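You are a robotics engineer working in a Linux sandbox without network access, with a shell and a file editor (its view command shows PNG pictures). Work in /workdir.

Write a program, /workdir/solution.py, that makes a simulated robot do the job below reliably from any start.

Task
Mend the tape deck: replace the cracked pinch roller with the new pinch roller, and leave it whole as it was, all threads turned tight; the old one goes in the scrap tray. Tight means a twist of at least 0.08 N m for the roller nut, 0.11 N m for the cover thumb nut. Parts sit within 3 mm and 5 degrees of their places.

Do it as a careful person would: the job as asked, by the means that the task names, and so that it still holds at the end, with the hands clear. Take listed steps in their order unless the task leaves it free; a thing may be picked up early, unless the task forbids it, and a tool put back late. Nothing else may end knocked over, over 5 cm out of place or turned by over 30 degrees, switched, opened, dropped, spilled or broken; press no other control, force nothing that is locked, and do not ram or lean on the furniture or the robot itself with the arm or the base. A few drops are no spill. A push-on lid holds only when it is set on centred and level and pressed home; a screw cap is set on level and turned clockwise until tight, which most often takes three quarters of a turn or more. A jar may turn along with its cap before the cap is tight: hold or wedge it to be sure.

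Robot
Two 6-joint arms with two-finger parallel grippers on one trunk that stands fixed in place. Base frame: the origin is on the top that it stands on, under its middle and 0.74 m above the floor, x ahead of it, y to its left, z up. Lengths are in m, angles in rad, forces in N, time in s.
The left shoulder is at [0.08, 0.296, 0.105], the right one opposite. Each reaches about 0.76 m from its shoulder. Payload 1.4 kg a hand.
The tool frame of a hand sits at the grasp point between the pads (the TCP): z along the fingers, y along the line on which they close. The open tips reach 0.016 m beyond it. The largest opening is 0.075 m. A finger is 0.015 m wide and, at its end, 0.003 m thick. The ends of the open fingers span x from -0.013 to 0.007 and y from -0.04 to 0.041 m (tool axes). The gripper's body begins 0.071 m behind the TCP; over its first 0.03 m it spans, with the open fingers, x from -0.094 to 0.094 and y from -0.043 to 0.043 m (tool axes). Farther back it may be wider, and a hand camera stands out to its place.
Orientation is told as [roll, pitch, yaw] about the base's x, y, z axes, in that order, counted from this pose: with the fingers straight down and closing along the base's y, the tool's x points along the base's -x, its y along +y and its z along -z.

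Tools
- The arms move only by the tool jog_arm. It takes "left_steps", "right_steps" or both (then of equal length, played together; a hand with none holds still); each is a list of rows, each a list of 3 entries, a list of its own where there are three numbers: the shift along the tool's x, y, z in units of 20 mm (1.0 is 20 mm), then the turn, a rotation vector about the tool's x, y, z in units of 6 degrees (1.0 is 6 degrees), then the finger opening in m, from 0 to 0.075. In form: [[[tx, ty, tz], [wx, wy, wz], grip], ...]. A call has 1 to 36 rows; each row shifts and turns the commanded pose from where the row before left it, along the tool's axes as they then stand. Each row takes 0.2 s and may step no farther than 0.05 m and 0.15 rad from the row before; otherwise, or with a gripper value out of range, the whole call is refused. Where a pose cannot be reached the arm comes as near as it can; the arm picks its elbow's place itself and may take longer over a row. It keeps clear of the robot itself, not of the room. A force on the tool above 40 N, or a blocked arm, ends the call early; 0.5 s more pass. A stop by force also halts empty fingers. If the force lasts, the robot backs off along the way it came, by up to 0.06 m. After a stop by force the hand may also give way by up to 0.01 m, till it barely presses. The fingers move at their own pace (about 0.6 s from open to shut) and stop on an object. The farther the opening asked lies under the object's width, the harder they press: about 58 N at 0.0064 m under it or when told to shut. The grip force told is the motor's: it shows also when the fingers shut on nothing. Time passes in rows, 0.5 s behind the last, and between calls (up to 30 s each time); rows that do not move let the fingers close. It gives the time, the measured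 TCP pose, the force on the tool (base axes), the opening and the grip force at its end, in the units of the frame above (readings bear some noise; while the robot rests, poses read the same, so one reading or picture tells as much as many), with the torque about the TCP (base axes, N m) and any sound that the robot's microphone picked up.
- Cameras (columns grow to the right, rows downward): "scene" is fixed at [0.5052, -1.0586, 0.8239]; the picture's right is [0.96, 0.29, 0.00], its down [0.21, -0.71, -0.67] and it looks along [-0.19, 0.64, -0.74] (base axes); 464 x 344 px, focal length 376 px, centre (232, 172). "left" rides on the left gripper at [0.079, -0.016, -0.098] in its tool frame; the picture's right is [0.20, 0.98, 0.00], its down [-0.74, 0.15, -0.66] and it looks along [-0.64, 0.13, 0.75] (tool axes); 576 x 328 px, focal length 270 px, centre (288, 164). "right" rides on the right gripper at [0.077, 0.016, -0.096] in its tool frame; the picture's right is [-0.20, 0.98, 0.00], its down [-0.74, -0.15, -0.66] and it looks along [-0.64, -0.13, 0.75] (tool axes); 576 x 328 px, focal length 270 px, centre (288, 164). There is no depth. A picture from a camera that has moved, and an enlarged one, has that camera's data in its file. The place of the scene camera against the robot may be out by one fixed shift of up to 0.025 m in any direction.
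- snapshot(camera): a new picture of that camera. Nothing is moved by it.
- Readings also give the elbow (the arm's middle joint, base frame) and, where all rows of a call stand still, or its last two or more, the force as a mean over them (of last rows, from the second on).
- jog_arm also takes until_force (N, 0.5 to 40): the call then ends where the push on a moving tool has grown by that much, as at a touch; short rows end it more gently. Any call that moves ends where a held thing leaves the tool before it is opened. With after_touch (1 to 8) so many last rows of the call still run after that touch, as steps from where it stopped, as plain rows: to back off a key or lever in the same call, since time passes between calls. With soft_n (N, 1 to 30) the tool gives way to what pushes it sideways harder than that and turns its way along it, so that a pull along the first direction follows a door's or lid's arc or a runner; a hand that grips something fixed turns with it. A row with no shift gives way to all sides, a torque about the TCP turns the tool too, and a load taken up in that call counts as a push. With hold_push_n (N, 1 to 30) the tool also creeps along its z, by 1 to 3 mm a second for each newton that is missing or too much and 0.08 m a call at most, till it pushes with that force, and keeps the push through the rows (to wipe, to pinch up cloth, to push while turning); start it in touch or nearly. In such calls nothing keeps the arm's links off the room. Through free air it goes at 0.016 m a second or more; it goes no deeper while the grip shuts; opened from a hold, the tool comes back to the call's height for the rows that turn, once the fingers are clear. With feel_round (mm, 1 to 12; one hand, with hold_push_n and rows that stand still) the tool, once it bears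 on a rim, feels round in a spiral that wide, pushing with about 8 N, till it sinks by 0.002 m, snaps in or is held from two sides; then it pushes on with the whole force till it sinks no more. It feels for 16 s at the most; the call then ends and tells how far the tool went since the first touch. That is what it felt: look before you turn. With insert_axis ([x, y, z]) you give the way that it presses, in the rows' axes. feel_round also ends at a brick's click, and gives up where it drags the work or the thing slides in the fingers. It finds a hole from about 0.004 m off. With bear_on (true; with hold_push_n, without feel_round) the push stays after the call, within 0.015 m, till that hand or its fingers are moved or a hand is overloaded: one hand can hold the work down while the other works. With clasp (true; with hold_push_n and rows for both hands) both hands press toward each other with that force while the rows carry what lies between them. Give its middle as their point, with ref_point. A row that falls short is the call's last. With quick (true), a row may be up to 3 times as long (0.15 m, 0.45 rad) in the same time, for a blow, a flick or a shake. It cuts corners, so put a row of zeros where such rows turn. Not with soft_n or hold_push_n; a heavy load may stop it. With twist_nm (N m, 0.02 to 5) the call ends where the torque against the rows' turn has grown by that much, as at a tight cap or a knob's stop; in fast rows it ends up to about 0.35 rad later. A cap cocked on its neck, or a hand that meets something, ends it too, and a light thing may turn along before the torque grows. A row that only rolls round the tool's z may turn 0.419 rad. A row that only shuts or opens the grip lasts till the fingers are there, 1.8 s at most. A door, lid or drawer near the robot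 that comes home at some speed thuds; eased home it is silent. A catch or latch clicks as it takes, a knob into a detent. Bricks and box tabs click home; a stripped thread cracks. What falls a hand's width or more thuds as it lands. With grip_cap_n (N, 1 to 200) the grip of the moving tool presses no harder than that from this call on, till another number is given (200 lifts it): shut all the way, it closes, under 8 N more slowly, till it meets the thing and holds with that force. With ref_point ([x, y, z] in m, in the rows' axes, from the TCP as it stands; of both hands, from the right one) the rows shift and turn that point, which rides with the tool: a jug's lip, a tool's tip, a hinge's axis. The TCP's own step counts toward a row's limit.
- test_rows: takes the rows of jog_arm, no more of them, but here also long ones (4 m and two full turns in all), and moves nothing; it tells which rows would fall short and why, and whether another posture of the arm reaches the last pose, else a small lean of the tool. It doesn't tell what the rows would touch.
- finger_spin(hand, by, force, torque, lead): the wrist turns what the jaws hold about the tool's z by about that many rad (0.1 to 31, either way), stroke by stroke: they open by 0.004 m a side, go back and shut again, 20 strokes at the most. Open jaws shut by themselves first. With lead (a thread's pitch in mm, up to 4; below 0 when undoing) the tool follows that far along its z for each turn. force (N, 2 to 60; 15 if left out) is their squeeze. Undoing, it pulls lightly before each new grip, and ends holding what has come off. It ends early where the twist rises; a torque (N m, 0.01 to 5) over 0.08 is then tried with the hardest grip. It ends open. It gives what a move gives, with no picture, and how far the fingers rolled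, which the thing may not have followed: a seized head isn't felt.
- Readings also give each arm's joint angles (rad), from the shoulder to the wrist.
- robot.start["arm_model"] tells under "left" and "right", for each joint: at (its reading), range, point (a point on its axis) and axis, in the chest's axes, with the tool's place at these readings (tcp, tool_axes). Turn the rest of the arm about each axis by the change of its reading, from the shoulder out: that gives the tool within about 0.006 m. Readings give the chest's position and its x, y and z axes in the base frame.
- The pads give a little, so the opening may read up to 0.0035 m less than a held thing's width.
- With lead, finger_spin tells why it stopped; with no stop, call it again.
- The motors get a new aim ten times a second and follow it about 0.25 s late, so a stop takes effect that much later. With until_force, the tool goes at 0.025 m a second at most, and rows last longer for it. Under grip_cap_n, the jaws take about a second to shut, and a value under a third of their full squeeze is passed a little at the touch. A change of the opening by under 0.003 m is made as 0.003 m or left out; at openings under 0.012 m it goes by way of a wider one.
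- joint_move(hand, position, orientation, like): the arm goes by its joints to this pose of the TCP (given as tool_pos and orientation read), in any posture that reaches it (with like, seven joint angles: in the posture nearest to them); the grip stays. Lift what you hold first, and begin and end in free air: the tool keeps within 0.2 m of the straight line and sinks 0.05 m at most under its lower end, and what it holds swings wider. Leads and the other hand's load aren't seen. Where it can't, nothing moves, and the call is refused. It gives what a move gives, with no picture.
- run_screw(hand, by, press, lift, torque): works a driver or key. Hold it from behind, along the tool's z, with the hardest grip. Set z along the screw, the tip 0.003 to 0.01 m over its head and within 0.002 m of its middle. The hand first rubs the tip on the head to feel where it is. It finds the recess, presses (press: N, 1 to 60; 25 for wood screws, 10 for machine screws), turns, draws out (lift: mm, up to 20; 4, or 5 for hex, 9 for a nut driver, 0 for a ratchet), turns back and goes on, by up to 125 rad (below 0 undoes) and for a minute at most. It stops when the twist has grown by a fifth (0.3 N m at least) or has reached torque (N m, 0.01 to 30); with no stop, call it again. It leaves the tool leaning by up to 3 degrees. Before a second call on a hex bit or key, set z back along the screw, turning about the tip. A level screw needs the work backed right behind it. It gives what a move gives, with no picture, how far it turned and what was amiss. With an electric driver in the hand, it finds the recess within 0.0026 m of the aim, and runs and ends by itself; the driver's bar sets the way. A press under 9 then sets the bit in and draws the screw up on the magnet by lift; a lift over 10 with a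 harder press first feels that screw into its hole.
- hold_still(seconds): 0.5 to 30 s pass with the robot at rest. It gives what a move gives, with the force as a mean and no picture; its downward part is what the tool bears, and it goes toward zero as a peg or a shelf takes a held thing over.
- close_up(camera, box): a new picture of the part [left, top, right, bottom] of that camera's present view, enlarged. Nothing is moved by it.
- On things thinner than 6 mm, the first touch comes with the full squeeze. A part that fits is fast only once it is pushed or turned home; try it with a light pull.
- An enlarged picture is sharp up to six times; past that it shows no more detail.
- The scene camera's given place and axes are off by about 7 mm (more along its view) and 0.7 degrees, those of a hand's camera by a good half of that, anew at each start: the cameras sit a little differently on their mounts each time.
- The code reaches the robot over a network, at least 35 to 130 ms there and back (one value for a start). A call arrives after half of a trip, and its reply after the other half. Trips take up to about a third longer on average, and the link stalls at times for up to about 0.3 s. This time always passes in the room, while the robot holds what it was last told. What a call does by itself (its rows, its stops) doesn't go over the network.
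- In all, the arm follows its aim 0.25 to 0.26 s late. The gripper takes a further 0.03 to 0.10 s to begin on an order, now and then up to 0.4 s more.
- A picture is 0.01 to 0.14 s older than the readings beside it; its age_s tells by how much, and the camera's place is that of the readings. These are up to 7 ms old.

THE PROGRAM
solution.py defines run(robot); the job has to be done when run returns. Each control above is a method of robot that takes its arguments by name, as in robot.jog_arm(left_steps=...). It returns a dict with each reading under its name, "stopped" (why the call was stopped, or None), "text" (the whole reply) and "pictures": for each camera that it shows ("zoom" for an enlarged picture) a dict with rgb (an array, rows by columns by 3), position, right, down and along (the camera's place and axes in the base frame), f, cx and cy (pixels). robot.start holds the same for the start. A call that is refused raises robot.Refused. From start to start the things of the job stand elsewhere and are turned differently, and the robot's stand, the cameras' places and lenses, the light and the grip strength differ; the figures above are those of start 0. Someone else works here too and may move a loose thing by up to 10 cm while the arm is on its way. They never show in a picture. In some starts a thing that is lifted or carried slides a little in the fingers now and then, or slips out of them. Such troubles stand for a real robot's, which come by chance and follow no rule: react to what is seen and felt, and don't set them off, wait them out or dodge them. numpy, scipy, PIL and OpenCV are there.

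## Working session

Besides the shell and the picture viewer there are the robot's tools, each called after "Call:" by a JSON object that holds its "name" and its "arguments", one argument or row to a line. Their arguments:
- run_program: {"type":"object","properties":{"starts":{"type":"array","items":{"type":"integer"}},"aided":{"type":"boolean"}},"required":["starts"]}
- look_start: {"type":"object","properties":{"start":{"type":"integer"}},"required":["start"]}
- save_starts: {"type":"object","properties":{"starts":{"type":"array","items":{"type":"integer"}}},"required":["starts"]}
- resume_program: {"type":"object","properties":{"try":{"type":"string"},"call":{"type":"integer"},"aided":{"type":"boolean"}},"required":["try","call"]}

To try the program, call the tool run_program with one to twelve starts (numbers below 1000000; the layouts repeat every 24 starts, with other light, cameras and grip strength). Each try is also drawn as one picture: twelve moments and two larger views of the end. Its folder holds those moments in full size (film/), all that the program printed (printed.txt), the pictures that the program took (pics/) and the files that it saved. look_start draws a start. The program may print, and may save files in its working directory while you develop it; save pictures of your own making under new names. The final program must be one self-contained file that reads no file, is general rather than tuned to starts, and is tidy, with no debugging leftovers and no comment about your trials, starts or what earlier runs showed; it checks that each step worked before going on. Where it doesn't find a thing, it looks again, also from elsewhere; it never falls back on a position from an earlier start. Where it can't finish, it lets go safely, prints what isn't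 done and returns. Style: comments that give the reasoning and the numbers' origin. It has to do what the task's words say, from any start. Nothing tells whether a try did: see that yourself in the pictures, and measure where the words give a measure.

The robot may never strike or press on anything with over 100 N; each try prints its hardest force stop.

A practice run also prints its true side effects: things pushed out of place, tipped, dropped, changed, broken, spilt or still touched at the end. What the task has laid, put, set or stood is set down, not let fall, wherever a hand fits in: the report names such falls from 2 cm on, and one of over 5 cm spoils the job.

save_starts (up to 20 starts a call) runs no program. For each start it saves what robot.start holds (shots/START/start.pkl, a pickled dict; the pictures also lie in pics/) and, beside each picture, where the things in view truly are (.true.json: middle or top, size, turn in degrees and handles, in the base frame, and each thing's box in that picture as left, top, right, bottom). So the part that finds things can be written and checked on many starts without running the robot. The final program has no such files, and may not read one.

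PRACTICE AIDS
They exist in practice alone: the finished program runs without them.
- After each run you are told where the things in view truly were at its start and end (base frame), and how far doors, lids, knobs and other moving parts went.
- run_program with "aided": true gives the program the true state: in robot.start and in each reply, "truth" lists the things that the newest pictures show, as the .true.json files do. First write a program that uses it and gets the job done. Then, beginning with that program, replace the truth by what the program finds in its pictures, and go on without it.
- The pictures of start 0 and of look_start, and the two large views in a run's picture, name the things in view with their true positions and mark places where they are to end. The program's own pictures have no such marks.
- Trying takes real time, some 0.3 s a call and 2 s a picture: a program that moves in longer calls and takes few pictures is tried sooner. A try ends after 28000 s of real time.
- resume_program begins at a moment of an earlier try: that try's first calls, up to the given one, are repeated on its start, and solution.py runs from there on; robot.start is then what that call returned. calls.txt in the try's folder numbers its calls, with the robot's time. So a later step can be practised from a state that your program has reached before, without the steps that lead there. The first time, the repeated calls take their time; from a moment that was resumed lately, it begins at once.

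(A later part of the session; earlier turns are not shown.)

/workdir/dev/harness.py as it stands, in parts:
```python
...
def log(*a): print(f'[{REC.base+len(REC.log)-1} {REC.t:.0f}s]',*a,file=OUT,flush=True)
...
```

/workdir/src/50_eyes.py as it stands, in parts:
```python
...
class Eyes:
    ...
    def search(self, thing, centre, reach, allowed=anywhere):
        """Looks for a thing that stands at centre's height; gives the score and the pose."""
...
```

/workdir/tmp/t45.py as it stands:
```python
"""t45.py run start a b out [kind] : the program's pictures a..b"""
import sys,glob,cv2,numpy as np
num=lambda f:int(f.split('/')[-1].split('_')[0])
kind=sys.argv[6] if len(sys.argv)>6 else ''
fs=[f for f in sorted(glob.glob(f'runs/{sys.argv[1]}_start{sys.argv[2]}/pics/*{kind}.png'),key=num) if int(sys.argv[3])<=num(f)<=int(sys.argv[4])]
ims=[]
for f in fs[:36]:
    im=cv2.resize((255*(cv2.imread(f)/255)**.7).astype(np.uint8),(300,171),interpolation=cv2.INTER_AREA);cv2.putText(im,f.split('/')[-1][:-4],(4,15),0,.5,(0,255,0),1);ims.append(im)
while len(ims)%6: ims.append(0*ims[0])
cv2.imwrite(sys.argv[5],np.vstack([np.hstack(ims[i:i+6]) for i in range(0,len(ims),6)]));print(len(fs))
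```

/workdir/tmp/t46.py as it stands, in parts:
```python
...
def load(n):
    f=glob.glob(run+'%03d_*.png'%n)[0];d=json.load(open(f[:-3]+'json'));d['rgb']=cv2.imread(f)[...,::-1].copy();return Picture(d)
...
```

```bash
cd /workdir && python3 - <<'E'
import pickle,numpy as np
L=pickle.load(open('runs/037_start96/log.pkl','rb'))
for i in range(206,224):
    n,k,r=L[i]
    t=[(t['centre'],t['yaw'],t['tilt']) for t in r.get('truth',[]) if 'roller nut' in t['name']]
    print(i,n,len(k.get('right_steps',[])),{a:b for a,b in k.items() if a!='right_steps'},r.get('time'),r.get('right_tool_pos'),r.get('right_width'),r.get('right_ft_force'),t,r.get('stopped'))
print(L[217][2]['text'][:900]);print(L[218][2]['text'][:900])
E
sed -n '205,222p' runs/031_start96/calls.txt | cut -c1-150
```

```text
206 jog_arm 21 {'quick': True} 453.5 [0.3057, -0.4005, 0.1171] 0.0385 [0.6, -0.9, -0.1] [([0.308, -0.399, 0.104], 24.0, 0)] None
207 jog_arm 1 {'grip_cap_n': 25} 455.1 [0.3064, -0.4017, 0.117] 0.0227 [0.6, -0.4, 0.0] [([0.308, -0.399, 0.104], 24.0, 0)] None
208 jog_arm 22 {'twist_nm': 0.15, 'quick': True} 460.2 [0.3086, -0.4003, 0.1182] 0.0224 [-0.5, -1.3, 0.0] [([0.308, -0.399, 0.105], -85.0, 0)] None
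209 jog_arm 1 {} 461.2 [0.3084, -0.4002, 0.1181] 0.0374 [-0.6, -0.7, -0.6] [([0.308, -0.399, 0.105], -85.0, 0)] None
210 jog_arm 21 {'quick': True} 466.1 [0.306, -0.4006, 0.1172] 0.0374 [0.4, -1.2, -0.1] [([0.308, -0.399, 0.105], -85.0, 0)] None
211 jog_arm 1 {'grip_cap_n': 25} 467.7 [0.3066, -0.4016, 0.1169] 0.0227 [0.0, 0.4, 0.2] [([0.308, -0.399, 0.105], -85.0, 0)] None
212 jog_arm 6 {} 469.6 [0.3067, -0.4014, 0.1178] 0.0227 [1.3, -2.1, -0.9] [([0.308, -0.399, 0.105], -85.0, 0)] None
213 jog_arm 3 {} 470.8 [0.3067, -0.4016, 0.1171] 0.0227 [0.4, -0.4, -1.1] [([0.308, -0.399, 0.105], -85.0, 0)] None
214 jog_arm 22 {'twist_nm': 0.15, 'quick': True} 475.9 [0.3074, -0.4009, 0.1196] 0.0224 [-0.2, -0.6, -0.6] [([0.307, -0.406, 0.107], -161.0, 1)] None
215 jog_arm 1 {} 476.9 [0.3074, -0.4009, 0.1196] 0.0381 [-0.4, 0.8, -0.2] [([0.262, -0.484, 0.006], 127.0, 180)] None
216 jog_arm 21 {'quick': True} 481.8 [0.3056, -0.3998, 0.1169] 0.0381 [-0.6, 0.0, 0.7] [] None
217 jog_arm 1 {'grip_cap_n': 25} 484.7 [0.3067, -0.4015, 0.1168] 0.0053 [-1.0, 0.4, 1.0] [] None
218 jog_arm 1 {} 485.9 [0.3065, -0.4013, 0.1168] 0.0381 [-0.1, -0.3, -0.5] [] None
219 jog_arm 5 {} 487.6 [0.3049, -0.4002, 0.1542] 0.0381 [-0.7, 0.9, -0.7] [] None
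220 jog_arm 18 {'quick': True} 491.8 [0.3088, -0.4006, 0.1558] 0.0749 [0.4, 0.3, -0.1] [] None
221 snapshot 0 {'camera': 'right'} None None None None [] None
222 close_up 0 {'camera': 'right', 'box': [195, 55, 359, 149]} None None None None [] None
223 close_up 0 {'camera': 'right', 'box': [195, 58, 359, 152]} None None None None [] None
time: 484.7
left_tool_pos: [0.2986, 0.2408, 0.1167]
left_orientation: [-0.013, 0.004, -0.009]
left_ft_force: [-0.4, -0.4, -0.1]
left_mean force: [-0.02, 0.09, -0.03]
left_moment: [-0.03, -0.02, 0.01]
left_width: 0.0749
left_grip_force: 0.1
left_joint angles: [0.201, 0.065, 0.0, 1.792, 1.286, 1.559, 0.192]
left_elbow: [0.0961, 0.2932, 0.368]
right_tool_pos: [0.3067, -0.4015, 0.1168]
right_orientation: [0.033, -0.002, -2.559]
right_ft_force: [-1.0, 0.4, 1.0]
right_mean force: [-0.08, 0.08, -0.23]
right_moment: [0.0, -0.02, -0.04]
right_width: 0.0053
right_grip_force: 24.4
right_joint angles: [-0.527, -0.131, 0.0, 1.979, 1.264, 1.588, 2.032]
right_elbow: [0.0478, -0.2929, 0.367]
right joints allow a turn about the tool's z of: [0.0, -4.363]
chest position: [-0.0001, 0.0, 0.1049]
chest axes: [[1.0, 0.0, 0.0], [0.0, 1.0, 0.0], [0.0, 0.0, 1.0]]
time: 485.9
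left_tool_pos: [0.2986, 0.2408, 0.1167]
left_orientation: [-0.013, 0.004, -0.009]
left_ft_force: [-0.1, 0.8, 0.1]
left_mean force: [0.05, -0.27, -0.13]
left_moment: [0.01, 0.03, -0.02]
left_width: 0.0749
left_grip_force: 0.1
left_joint angles: [0.201, 0.065, 0.0, 1.792, 1.286, 1.559, 0.192]
left_elbow: [0.0961, 0.2932, 0.368]
right_tool_pos: [0.3065, -0.4013, 0.1168]
right_orientation: [0.031, -0.003, -2.559]
right_ft_force: [-0.1, -0.3, -0.5]
right_mean force: [0.06, 0.22, -0.47]
right_moment: [-0.03, 0.01, -0.01]
right_width: 0.0381
right_grip_force: 0.2
right_joint angles: [-0.527, -0.131, 0.0, 1.979, 1.265, 1.588, 2.032]
right_elbow: [0.0478, -0.2929, 0.367]
right joints allow a turn about the tool's z of: [0.0, -4.363]
chest position: [-0.0001, 0.0, 0.1049]
chest axes: [[1.0, 0.0, 0.0], [0.0, 1.0, 0.0], [0.0, 0.0, 1.0]]
205 439.1 s jog_arm
206 443.9 s jog_arm
207 444.9 s jog_arm
208 446.6 s jog_arm
209 451.6 s jog_arm
210 452.9 s jog_arm
211 457.7 s jog_arm
212 459.4 s jog_arm
213 464.4 s jog_arm
214 465.5 s jog_arm
215 470.3 s jog_arm
216 472.4 s jog_arm
217 474.2 s jog_arm
218 475.4 s jog_arm
219 480.4 s jog_arm
220 481.5 s jog_arm
221 486.4 s jog_arm
222 488.0 s jog_arm
```

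```bash
cd /workdir && cat tmp/t44.py | head -30; sed -n '212,250p' runs/031_start96/calls.txt | awk '{printf "%s:%s:%s ", $1,$2,$4}'; echo; grep -l "in unscrew" runs/*/trace.txt; grep -c "pull" runs/*/trace.txt | awk -F: '$2>0' | wc -l
```

```text
"""t44.py run starts... : where the close-ups point, in order (S spindle, L/R studs, . elsewhere)"""
import sys,glob,json,numpy as np,itertools
T={'S':(.310,-.397,.10),'L':(.249,-.331,.122),'R':(.348,-.430,.122)}
for st in sys.argv[2:]:
    seq=[]
    for f in sorted(glob.glob(f'runs/{sys.argv[1]}_start{st}/pics/*_zoom.json'),key=lambda f:int(f.split('/')[-1].split('_')[0])):
        d=json.load(open(f))
        ray=np.array(d['along'])+np.array(d['right'])*(288-d['cx'])/d['f']+np.array(d['down'])*(164-d['cy'])/d['f'];ray/=np.linalg.norm(ray)
        m={k:np.linalg.norm(np.cross(np.array(p)-d['position'],ray)) for k,p in T.items()}
        k=min(m,key=m.get);seq.append((k if m[k]<.03 else '.',int(f.split('/')[-1].split('_')[0])))
    print(st,' '.join(f'{k}{len(g)}@{g[0][1]}' for k,g in ((k,list(g)) for k,g in itertools.groupby(seq,lambda x:x[0]))))
212:459.4:jog_arm 213:464.4:jog_arm 214:465.5:jog_arm 215:470.3:jog_arm 216:472.4:jog_arm 217:474.2:jog_arm 218:475.4:jog_arm 219:480.4:jog_arm 220:481.5:jog_arm 221:486.4:jog_arm 222:488.0:jog_arm 223:489.8:jog_arm 224:490.0:test_rows 225:490.1:test_rows 226:490.3:test_rows 227:490.5:test_rows 228:492.1:jog_arm 229:495.7:jog_arm 230:498.6:jog_arm 231:500.6:jog_arm 232:500.7:snapshot 233:500.9:close_up 234:501.1:close_up 235:503.2:test_rows 236:506.3:jog_arm 237:506.4:snapshot 238:521.6:test_rows 239:524.3:jog_arm 240:524.4:snapshot 241:538.6:test_rows 242:540.5:jog_arm 243:540.6:snapshot 244:541.8:close_up 245:542.0:close_up 246:542.6:test_rows 247:544.5:jog_arm 248:546.4:jog_arm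 249:546.5:snapshot 250:546.9:close_up 
runs/016_start2/trace.txt
runs/016_start20/trace.txt
runs/016_start5/trace.txt
runs/021_start0/trace.txt
runs/021_start14/trace.txt
runs/021_start19/trace.txt
runs/021_start5/trace.txt
runs/023_start11/trace.txt
runs/025_start30/trace.txt
runs/025_start58/trace.txt
runs/037_start96/trace.txt
93
```

```bash
cd /workdir && python3 - <<'E'
import glob,re,collections
res=collections.defaultdict(list)
for f in sorted(glob.glob('runs/02[5-9]*/trace.txt')+glob.glob('runs/03*/trace.txt')):
    step=None;last=None;seq=[]
    for l in open(f):
        m=re.search(r'===== (\d+)',l)
        if m:
            if seq: res[step].append((f[5:-10],seq))
            step=int(m[1]);seq=[]
        m=re.search(r'turned (-?[\d.]+)',l)
        if m: last=float(m[1])
        m=re.search(r'pull (-?[\d.]+)',l)
        if m and step in(2,3,5): seq.append((last,float(m[1])))
for s in (2,3,5):
    free=sorted(q[-1][0] for _,q in res[s] if q[-1][1]>=1.8)
    notf=sorted(t for _,q in res[s] for t,r in q if r<1.8)
    print(s,len(res[s]),'free',collections.Counter(round(x,1) for x in free));print('   not',collections.Counter(round(x,1) for x in notf))
E
python3 tmp/t45.py 031 96 205 300 tmp/a.png
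```

```text
2 64 free Counter({6.7: 27, 6.8: 26, 6.1: 5, 6.9: 4, 6.2: 1, 7.0: 1})
   not Counter({6.0: 28, 6.1: 28, 5.6: 1, 6.2: 1, 6.3: 1})
3 64 free Counter({6.5: 39, 6.4: 12, 5.8: 8, 5.9: 2, 6.6: 2, 6.3: 1})
   not Counter({5.8: 40, 5.7: 9, 5.9: 5})
5 60 free Counter({6.5: 40, 6.6: 19})
   not Counter({5.8: 40, 5.9: 20})
17
```

View /workdir/tmp/a.png

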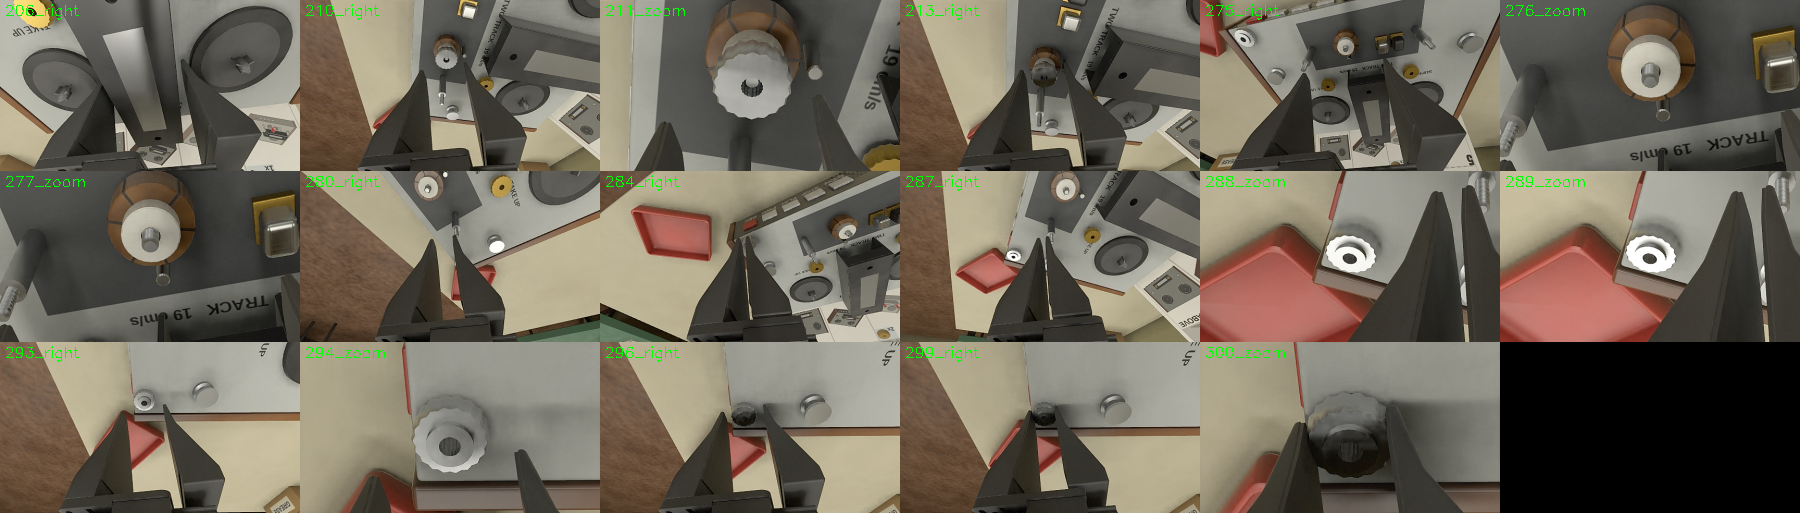

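```bash
cd /workdir && grep -h -E "(DROP|RECOVERED|FAILED) head cover" runs/02[789]*/trace.txt runs/03*/trace.txt | cut -c1-170; grep -B1 -A0 "HUNT head cover" runs/*/trace.txt | grep HUNT | cut -c1-100 | head -30; cat dev/e18.py | head -40; sed -n 1,195p src/20_edges.py
```

```text
[161 352s] DROP head cover at [ 5.7 -0.8 96. ]
[182 360s] DROP head cover at [  0.6   2.2 106.1]
[169 340s] DROP head cover at [ -7.1  -2.3 131.3]
[531 915s] DROP head cover at [ -2.2 133.  158.7]
[709 1466s] DROP head cover at [-11.4 106.3] lean 0 LIES [('head cover', [-16.0, 108.0, 97.0], 7)]
[736 1540s] RECOVERED head cover 95s [('head cover', [-4.0, 130.0, 90.0], 0)]
[749 1560s] DROP head cover at [  1.  120.6] lean 0 LIES [('head cover', [-44.0, 187.0, 98.0], 166)]
[860 2273s] FAILED head cover Traceback (most recent call last):
[935 1720s] FAILED head cover e 1860, in drop
[744 1037s] DROP head cover at [-12.6  95.5] lean 0 LIES [('head cover', [-13.0, 102.0, 100.0], 8)]
[771 1111s] RECOVERED head cover 91s [('head cover', [0.0, 138.0, 89.0], 0)]
[785 1130s] DROP head cover at [  8.2 106.2] lean 0 LIES [('head cover', [1.0, 116.0, 92.0], 7)]
[815 1208s] RECOVERED head cover 94s [('head cover', [-0.0, 139.0, 89.0], 0)]
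[969 1228s] DROP head cover at [-12.7  24.6] lean 0 LIES [('head cover', [-23.0, 13.0, 103.0], 15)]
[1139 1869s] RECOVERED head cover 657s [('head cover', [-12.0, 124.0, 90.0], 0)]
[1153 1889s] DROP head cover at [ 12.2 105.1] lean 0 LIES []
[1186 1971s] RECOVERED head cover 100s []
[1023 1391s] DROP head cover at [ 27.6 120.5] lean 0 LIES [('head cover', [8.0, 116.0, 95.0], 6)]
[1208 2346s] FAILED head cover  self.hand.set_down,
[779 1051s] DROP head cover at [-15.3  53.1] lean 0 LIES [('head cover', [-2.0, 72.0, 87.0], 0)]
[812 1129s] RECOVERED head cover 99s [('head cover', [9.0, 142.0, 87.0], 0)]
[824 1147s] DROP head cover at [ 7.9 45.1] lean 0 LIES [('head cover', [-14.0, 106.0, 98.0], 149)]
[938 1865s] FAILED head cover Traceback (most recent call last):
[792 1200s] DROP head cover at [4.3 3.9] lean 0 LIES [('head cover', [10.0, 2.0, 142.0], 13)]
[1377 3327s] FAILED head cover (thing)
[907 1419s] DROP head cover at [10.3 96.6] lean 0 LIES [('head cover', [31.0, 110.0, 94.0], 8)]
[935 1504s] RECOVERED head cover 103s [('head cover', [18.0, 146.0, 84.0], 0)]
[949 1525s] DROP head cover at [ -1.2 102.7] lean 0 LIES [('head cover', [10.0, 120.0, 87.0], 7)]
[975 1596s] RECOVERED head cover 89s [('head cover', [19.0, 145.0, 84.0], 0)]
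runs/021_start8/trace.txt:[653 1043s] HUNT head cover
runs/025_start26/trace.txt:[515 851s] HUNT head cover
runs/027_start72/trace.txt:[164 363s] HUNT head cover
runs/027_start82/trace.txt:[170 352s] HUNT head cover
runs/027_start82/trace.txt:[532 925s] HUNT head cover
runs/029_start10/trace.txt:[709 1466s] HUNT head cover
runs/029_start10/trace.txt:[749 1560s] HUNT head cover
runs/029_start4/trace.txt:[744 1037s] HUNT head cover
runs/029_start4/trace.txt:[785 1130s] HUNT head cover
runs/029_start5/trace.txt:[969 1228s] HUNT head cover
runs/029_start5/trace.txt:[998 1352s] HUNT head cover
runs/029_start5/trace.txt:[1023 1454s] HUNT head cover
runs/029_start5/trace.txt:[1050 1574s] HUNT head cover
runs/029_start5/trace.txt:[1072 1674s] HUNT head cover
runs/029_start5/trace.txt:[1101 1759s] HUNT head cover
runs/029_start5/trace.txt:[1153 1889s] HUNT head cover
runs/029_start6/trace.txt:[1023 1391s] HUNT head cover
runs/029_start6/trace.txt:[1047 1438s] HUNT head cover
runs/029_start6/trace.txt:[1071 1529s] HUNT head cover
runs/029_start6/trace.txt:[1095 1620s] HUNT head cover
runs/029_start7/trace.txt:[779 1051s] HUNT head cover
runs/029_start7/trace.txt:[824 1147s] HUNT head cover
runs/029_start8/trace.txt:[792 1200s] HUNT head cover
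runs/029_start8/trace.txt:[814 1266s] HUNT head cover
runs/029_start8/trace.txt:[837 1334s] HUNT head cover
runs/029_start8/trace.txt:[882 1521s] HUNT head cover
runs/029_start8/trace.txt:[930 1722s] HUNT head cover
runs/029_start8/trace.txt:[973 1922s] HUNT head cover
runs/029_start8/trace.txt:[1018 2117s] HUNT head cover
runs/029_start8/trace.txt:[1059 2267s] HUNT head cover
# fault injection: the fingers let go of a carried thing once in about half of the carries
class Dropper:
    def __init__(s,r,p):
        s.r=r;s.start=r.start;s.Refused=r.Refused;s.p=p
        s.rng=np.random.default_rng(int(r.start['pictures']['scene']['rgb'].astype(int).sum()));s.step=0;s.seen={};s.thing=None
    def __getattr__(s,n): return getattr(s.r,n)
    def jog_arm(s,right_steps,**k):
        thing=JOB and JOB.hand.carried
        if not thing: s.thing=None;return s.r.jog_arm(right_steps=right_steps,**k)
        P=JOB.hand.arm.pose()
        if s.thing is not thing: s.thing=thing;s.z0=P[2,3]-(.012 if isinstance(thing,Nut) and thing.on_pin() else 0)
        if s.step not in s.seen:
            s.seen[s.step]=int(s.rng.integers(0,3) if s.rng.random()<.55 else s.rng.integers(3,11)) if s.rng.random()<s.p(s.step) else None
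        if s.seen[s.step] is not None:
            for i,(t,w,g) in enumerate(right_steps):
                P=P@frame(np.array(t)*.02,turn(np.array(w)*6*DEG))
                if P[2,3]-s.z0>.025:
                    s.seen[s.step]-=1
                    if s.seen[s.step]<0:
                        s.seen[s.step]=None;z=[[0,0,0],[0,0,0],0]
                        go=(right_steps[i+1:i+4]+[z]*3)[:3];wide=min(thing.width+.012,.075)
                        log('DROP',thing.name,'at',(P@thing.held)[:3,3]*1e3)
                        s.r.jog_arm(right_steps=(right_steps[:i+1]+[[a,b,wide] for a,b,_ in go])[:36],**k)
                        s.r.hold_still(seconds=.6)
                        r=s.r.jog_arm(right_steps=[[[0,0,0],[0,0,0],0.005]])
                        r=s.r.hold_still(seconds=1.5)
                        log('LIES',[(t['name'][:12],(apply(inverse(JOB.hand.arm.deck),t['centre'])*1e3).round().tolist(),t['tilt']) for t in r.get('truth',[]) if 'centre' in t and any(w in t['name'] for w in thing.name.split()[-1:]+['washer']*(thing.name=='spacer'))])
                        return dict(r,stopped='dropped by the harness')
        return s.r.jog_arm(right_steps=right_steps,**k)
CHANCE=lambda step:.5
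def main(robot):
    robot.r=D=Dropper(robot.r,CHANCE)
    job=fresh(robot)
    try:
        for i,(name,step) in enumerate(job.steps()):
            D.step=i;log('=====',i,name);step();savestate('s%d'%i,job)
    finally: job.hand.retire()

# ---------------------------------------------------------------- fitting outlines to pictures
# An outline is an array with a row per sample: point, tangent, outward direction and
# polarity (+1: brighter outside, -1: darker outside, 0: either).

def line(a, b, outward, count, polarity):
    a, b = np.array(a) * MM, np.array(b) * MM
    share = 0.03 + 0.94 * (np.arange(count) + 0.5) / count
    fixed = np.r_[(b - a) / np.linalg.norm(b - a), outward, polarity]
    return np.c_[a + share[:, None] * (b - a), np.tile(fixed, (count, 1))]


def circle(centre, radius, count, polarity):
    angle = (np.arange(count) + 0.5) * 2 * np.pi / count
    out = np.c_[np.cos(angle), np.sin(angle), 0 * angle]
    return np.c_[(np.array(centre) + radius * out) * MM, np.cross([0, 0, 1], out), out, np.full(count, polarity)]


def rectangle(x0, x1, y0, y1, z, spacing, polarity):
    nx, ny = int((x1 - x0) / spacing), int((y1 - y0) / spacing)
    return np.vstack([line((x0, y0, z), (x1, y0, z), (0, -1, 0), nx, polarity),
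                      line((x0, y1, z), (x1, y1, z), (0, 1, 0), nx, polarity),
                      line((x0, y0, z), (x0, y1, z), (-1, 0, 0), ny, polarity),
                      line((x1, y0, z), (x1, y1, z), (1, 0, 0), ny, polarity)])


def facing(outline, eye):
    """Which samples lie on a side that is turned towards the eye."""
    return np.sum(outline[:, 6:9] * (eye - outline[:, :3]), axis=1) > 0


def box(x0, x1, y0, y1, z0, z1):
    return np.array([(x, y, z) for x in (x0, x1) for y in (y0, y1) for z in (z0, z1)]) * MM


def drum(x, y, radius, z0, z1):
    return np.vstack([circle((x, y, z), radius, 12, 0)[:, :3] for z in (z0, z1)])


class Picture:
    """A picture with its lens. A view is the pose of some thing in the camera's axes."""

    def __init__(self, data):
        self.rgb = data['rgb']
        self.size = np.array(self.rgb.shape[1::-1])
        self.focal = data['f']
        self.centre = np.array([data['cx'], data['cy']]) - 0.5      # pixel centres are whole numbers here
        axes = np.array([data['right'], data['down'], data['along']]).T
        self.camera = frame(data['position'], Rotation.from_matrix(axes).as_matrix())
        # A lens blurs light, not grey values: edges lie true only once the gamma is undone.
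        self.light = cv2.GaussianBlur((self.rgb.astype(np.float32) / 255) ** 2.2, (0, 0), 0.7)

    def project(self, view, points):
        seen = apply(view, points)
        return self.focal * seen[..., :2] / np.maximum(seen[..., 2:], 0.005) + self.centre

    def mask(self, view, solids, margin=3):
        """The pixels that convex solids (arrays of corners) cover."""
        covered = np.zeros(self.rgb.shape[:2], np.uint8)
        for corners in solids:
            if apply(view, corners)[:, 2].min() > 0.005:
                hull = cv2.convexHull(np.round(self.project(view, corners)).astype(np.int32))
                cv2.fillConvexPoly(covered, hull, 1)
                cv2.polylines(covered, [hull], True, 1, 2 * margin)
        return covered > 0

    def shows(self, view, points, hidden=None):
        pixels = np.round(self.project(view, points)).astype(int)
        inside = np.all((pixels > 3) & (pixels < self.size - 4), axis=1) & (apply(view, points)[:, 2] > 0.02)
        if hidden is not None:
            inside[inside] = ~hidden[pixels[inside, 1], pixels[inside, 0]]
        return inside

    def normals(self, view, outline):
        """The samples' pixels and their outward normals in the picture."""
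        pixels = self.project(view, outline[:, :3])
        along = self.project(view, outline[:, :3] + 1e-4 * outline[:, 3:6]) - pixels
        out = self.project(view, outline[:, :3] + 1e-4 * outline[:, 6:9]) - pixels
        normals = along[:, ::-1] * [1, -1] / (np.linalg.norm(along, axis=1, keepdims=True) + 1e-12)
        return pixels, normals * np.where(np.sum(normals * out, axis=1) < 0, -1, 1)[:, None]

    def sample(self, image, pixels):
        pixels = pixels.astype(np.float32)
        return cv2.remap(image, pixels[..., 0], pixels[..., 1], cv2.INTER_LINEAR, borderMode=cv2.BORDER_REPLICATE)

    def edges(self, pixels, normals, polarity, reach):
        """Offset along each normal to the best edge within reach, and its contrast in grey values."""
        offsets = np.arange(-reach - 1.5, reach + 1.51, 0.5)
        grid = pixels[:, None] + offsets[None, :, None] * normals[:, None]
        side = (normals[:, ::-1] * [1, -1])[:, None]
        profile = sum(self.sample(self.light, grid + k * side) for k in (-1.5, 0, 1.5)) / 3
        rise, offsets = profile[:, 4:] - profile[:, :-4], offsets[2:-2]
        slope = np.where(polarity[:, None] * rise.sum(2) < 0, 0, np.linalg.norm(rise, axis=2))
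        brightness = (profile[:, 4:] + profile[:, :-4]).mean(2) / 2 + 0.01
        contrast = (slope * 255 / 2.2 * brightness ** (1 / 2.2 - 1))[:, 1:-1]
        contrast *= (slope[:, 1:-1] >= slope[:, :-2]) & (slope[:, 1:-1] >= slope[:, 2:])
        best = np.argmax(contrast * (1 - 0.5 * (offsets[1:-1] / (reach + 1)) ** 2), axis=1)
        rows = np.arange(len(best))
        a, b, c = (slope[rows, best + k] for k in range(3))
        peak = np.clip(0.5 * (a - c) / np.minimum(a - 2 * b + c, -1e-9), -1, 1)
        return offsets[best + 1] + 0.5 * peak, contrast[rows, best]


class Fit:
    """Moves a body, by edges in a picture, from a guessed pose to its true one.

    world is the view of the frame in which the pose counts; outline(view) gives the body's
    visible samples; spread is how far the guess may be out (x, y, z and three turns).
    """

    def __init__(self, picture, world, guess, outline, spread, reaches, least_contrast=10):
        self.pose, self.share, self.count = guess, 0.0, 0
        prior = np.diag(1 / np.asarray(spread, float) ** 2)
        for reach in reaches:
            samples = outline(world @ self.pose)
            if len(samples) < 6:
                self.share, self.count = 0.0, 0
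                return
            pixels, normals = picture.normals(world @ self.pose, samples)
            offsets, contrast = picture.edges(pixels, normals, samples[:, 9], reach)
            found = contrast > least_contrast
            goals, normals, points = (pixels + offsets[:, None] * normals)[found], normals[found], samples[found, :3]
            scale = max(reach / 5, 0.3)
            for _ in range(5):
                seen = apply(world @ self.pose, points)
                misses = np.sum((goals - picture.project(world @ self.pose, points)) * normals, axis=1)
                pull = np.c_[normals, -np.sum(normals * seen[:, :2], axis=1) / seen[:, 2]]
                pull = (pull * picture.focal / seen[:, 2:]) @ world[:3, :3]
                jacobian = np.c_[pull, np.cross(points @ self.pose[:3, :3].T, pull)]
                # Cauchy weights; neighbouring samples err alike, so each counts for a quarter.
                weighted = jacobian.T / (4 * (scale ** 2 + misses ** 2))
                step = np.linalg.solve(weighted @ jacobian + prior,
                                       weighted @ misses - prior @ difference(self.pose, guess))
                self.pose = nudged(self.pose, step)
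            self.count = int(np.sum(np.abs(misses) < 2.5 * scale))
            self.share = self.count / len(samples)


class TopView:
    """A picture redrawn as seen from above, on the level plane through centre, for searching."""

    def __init__(self, picture, view, centre, reach, cell, hidden=None):
        steps = np.arange(-reach, reach + cell / 2, cell)
        self.centre, self.cell, self.eye = centre, cell, inverse(view)[:3, 3]
        self.points = centre + np.stack(np.meshgrid(steps, steps, [0]), -1)[:, :, 0]
        seen = picture.shows(view, self.points.reshape(-1, 3), hidden).reshape(self.points.shape[:2])
        self.seen = cv2.erode(seen.astype(np.uint8), np.ones((3, 3), np.uint8)) > 0
        pixels_a_cell = cell * picture.focal / np.linalg.norm(apply(view, centre))
        smooth = cv2.GaussianBlur(picture.rgb.astype(np.float32), (0, 0), max(0.4 * pixels_a_cell, 0.4))
        self.colour = picture.sample(smooth, picture.project(view, self.points))

    @cached_property
    def edge_maps(self):
        """The edges' direction as a doubled angle, of about unit length wherever the colour changes."""
        colour = cv2.GaussianBlur(np.log(self.colour + 20), (0, 0), 0.8)
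        dy, dx = np.gradient(colour, axis=(0, 1))
        scale = self.seen / (np.sum(dx * dx + dy * dy, axis=2) + 0.001)
        return np.dstack([np.sum(dx * dx - dy * dy, axis=2) * scale, np.sum(2 * dx * dy, axis=2) * scale])

    def scores(self, maps, points, weights):
        """For each place, the mean of the maps at the points about it, times their weights."""
        cells = np.round(points[:, :2] / self.cell).astype(int)
        half = np.abs(cells).max()
        kernel = np.zeros((2 * half + 1, 2 * half + 1, maps.shape[2]), np.float32)
        np.add.at(kernel, (cells[:, 1] + half, cells[:, 0] + half), weights / len(points))
        return sum(cv2.filter2D(maps[..., k].astype(np.float32), -1, kernel[..., k], borderType=cv2.BORDER_CONSTANT)
                   for k in range(maps.shape[2]))

    def best(self, score_map, yaws, allowed=True):
        """The level pose, among the yaws and allowed places, where score_map(pose) is highest."""
        best = (-np.inf, None)
        for yaw in yaws:
            scores = np.where(allowed, score_map(level((0, 0, 0), yaw)), -1)
            if scores.max() > best[0]:
                best = (scores.max(), level(self.points.reshape(-1, 3)[scores.argmax()], yaw))
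        return best

    def find(self, outline, yaws=(0,), allowed=True):
        """The score, 1 at the most, and the pose at which a flat outline lies best on the edges."""
        def score_map(pose):
            x, y, _ = apply(pose, outline[:, 6:9]).T
            return self.scores(self.edge_maps, apply(pose, outline[:, :3]), np.c_[x * x - y * y, 2 * x * y])

        return self.best(score_map, yaws, allowed)

    def find_body(self, outline, pose, allowed):
        """The same for a body that is shifted a little from a pose near the centre: its outline is cast on
        the plane as the eye sees it. A mere straight edge scores nothing."""
        rays = (apply(pose, outline[:, :3] + step * outline[:, 3:6]) - self.eye for step in (0, 1e-4))
        points, ahead = (self.eye - self.centre + ray * (self.centre - self.eye)[2] / ray[:, 2:] for ray in rays)
        x, y, _ = (ahead - points).T / np.linalg.norm(ahead - points, axis=1)
        weights = np.c_[y * y - x * x, -2 * x * y]
        scores = self.scores(self.edge_maps, points, weights - weights.mean(0))
        score, place = self.best(lambda _: scores, (0,), allowed)
        return score, frame(place[:3, 3] - self.centre) @ pose
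```

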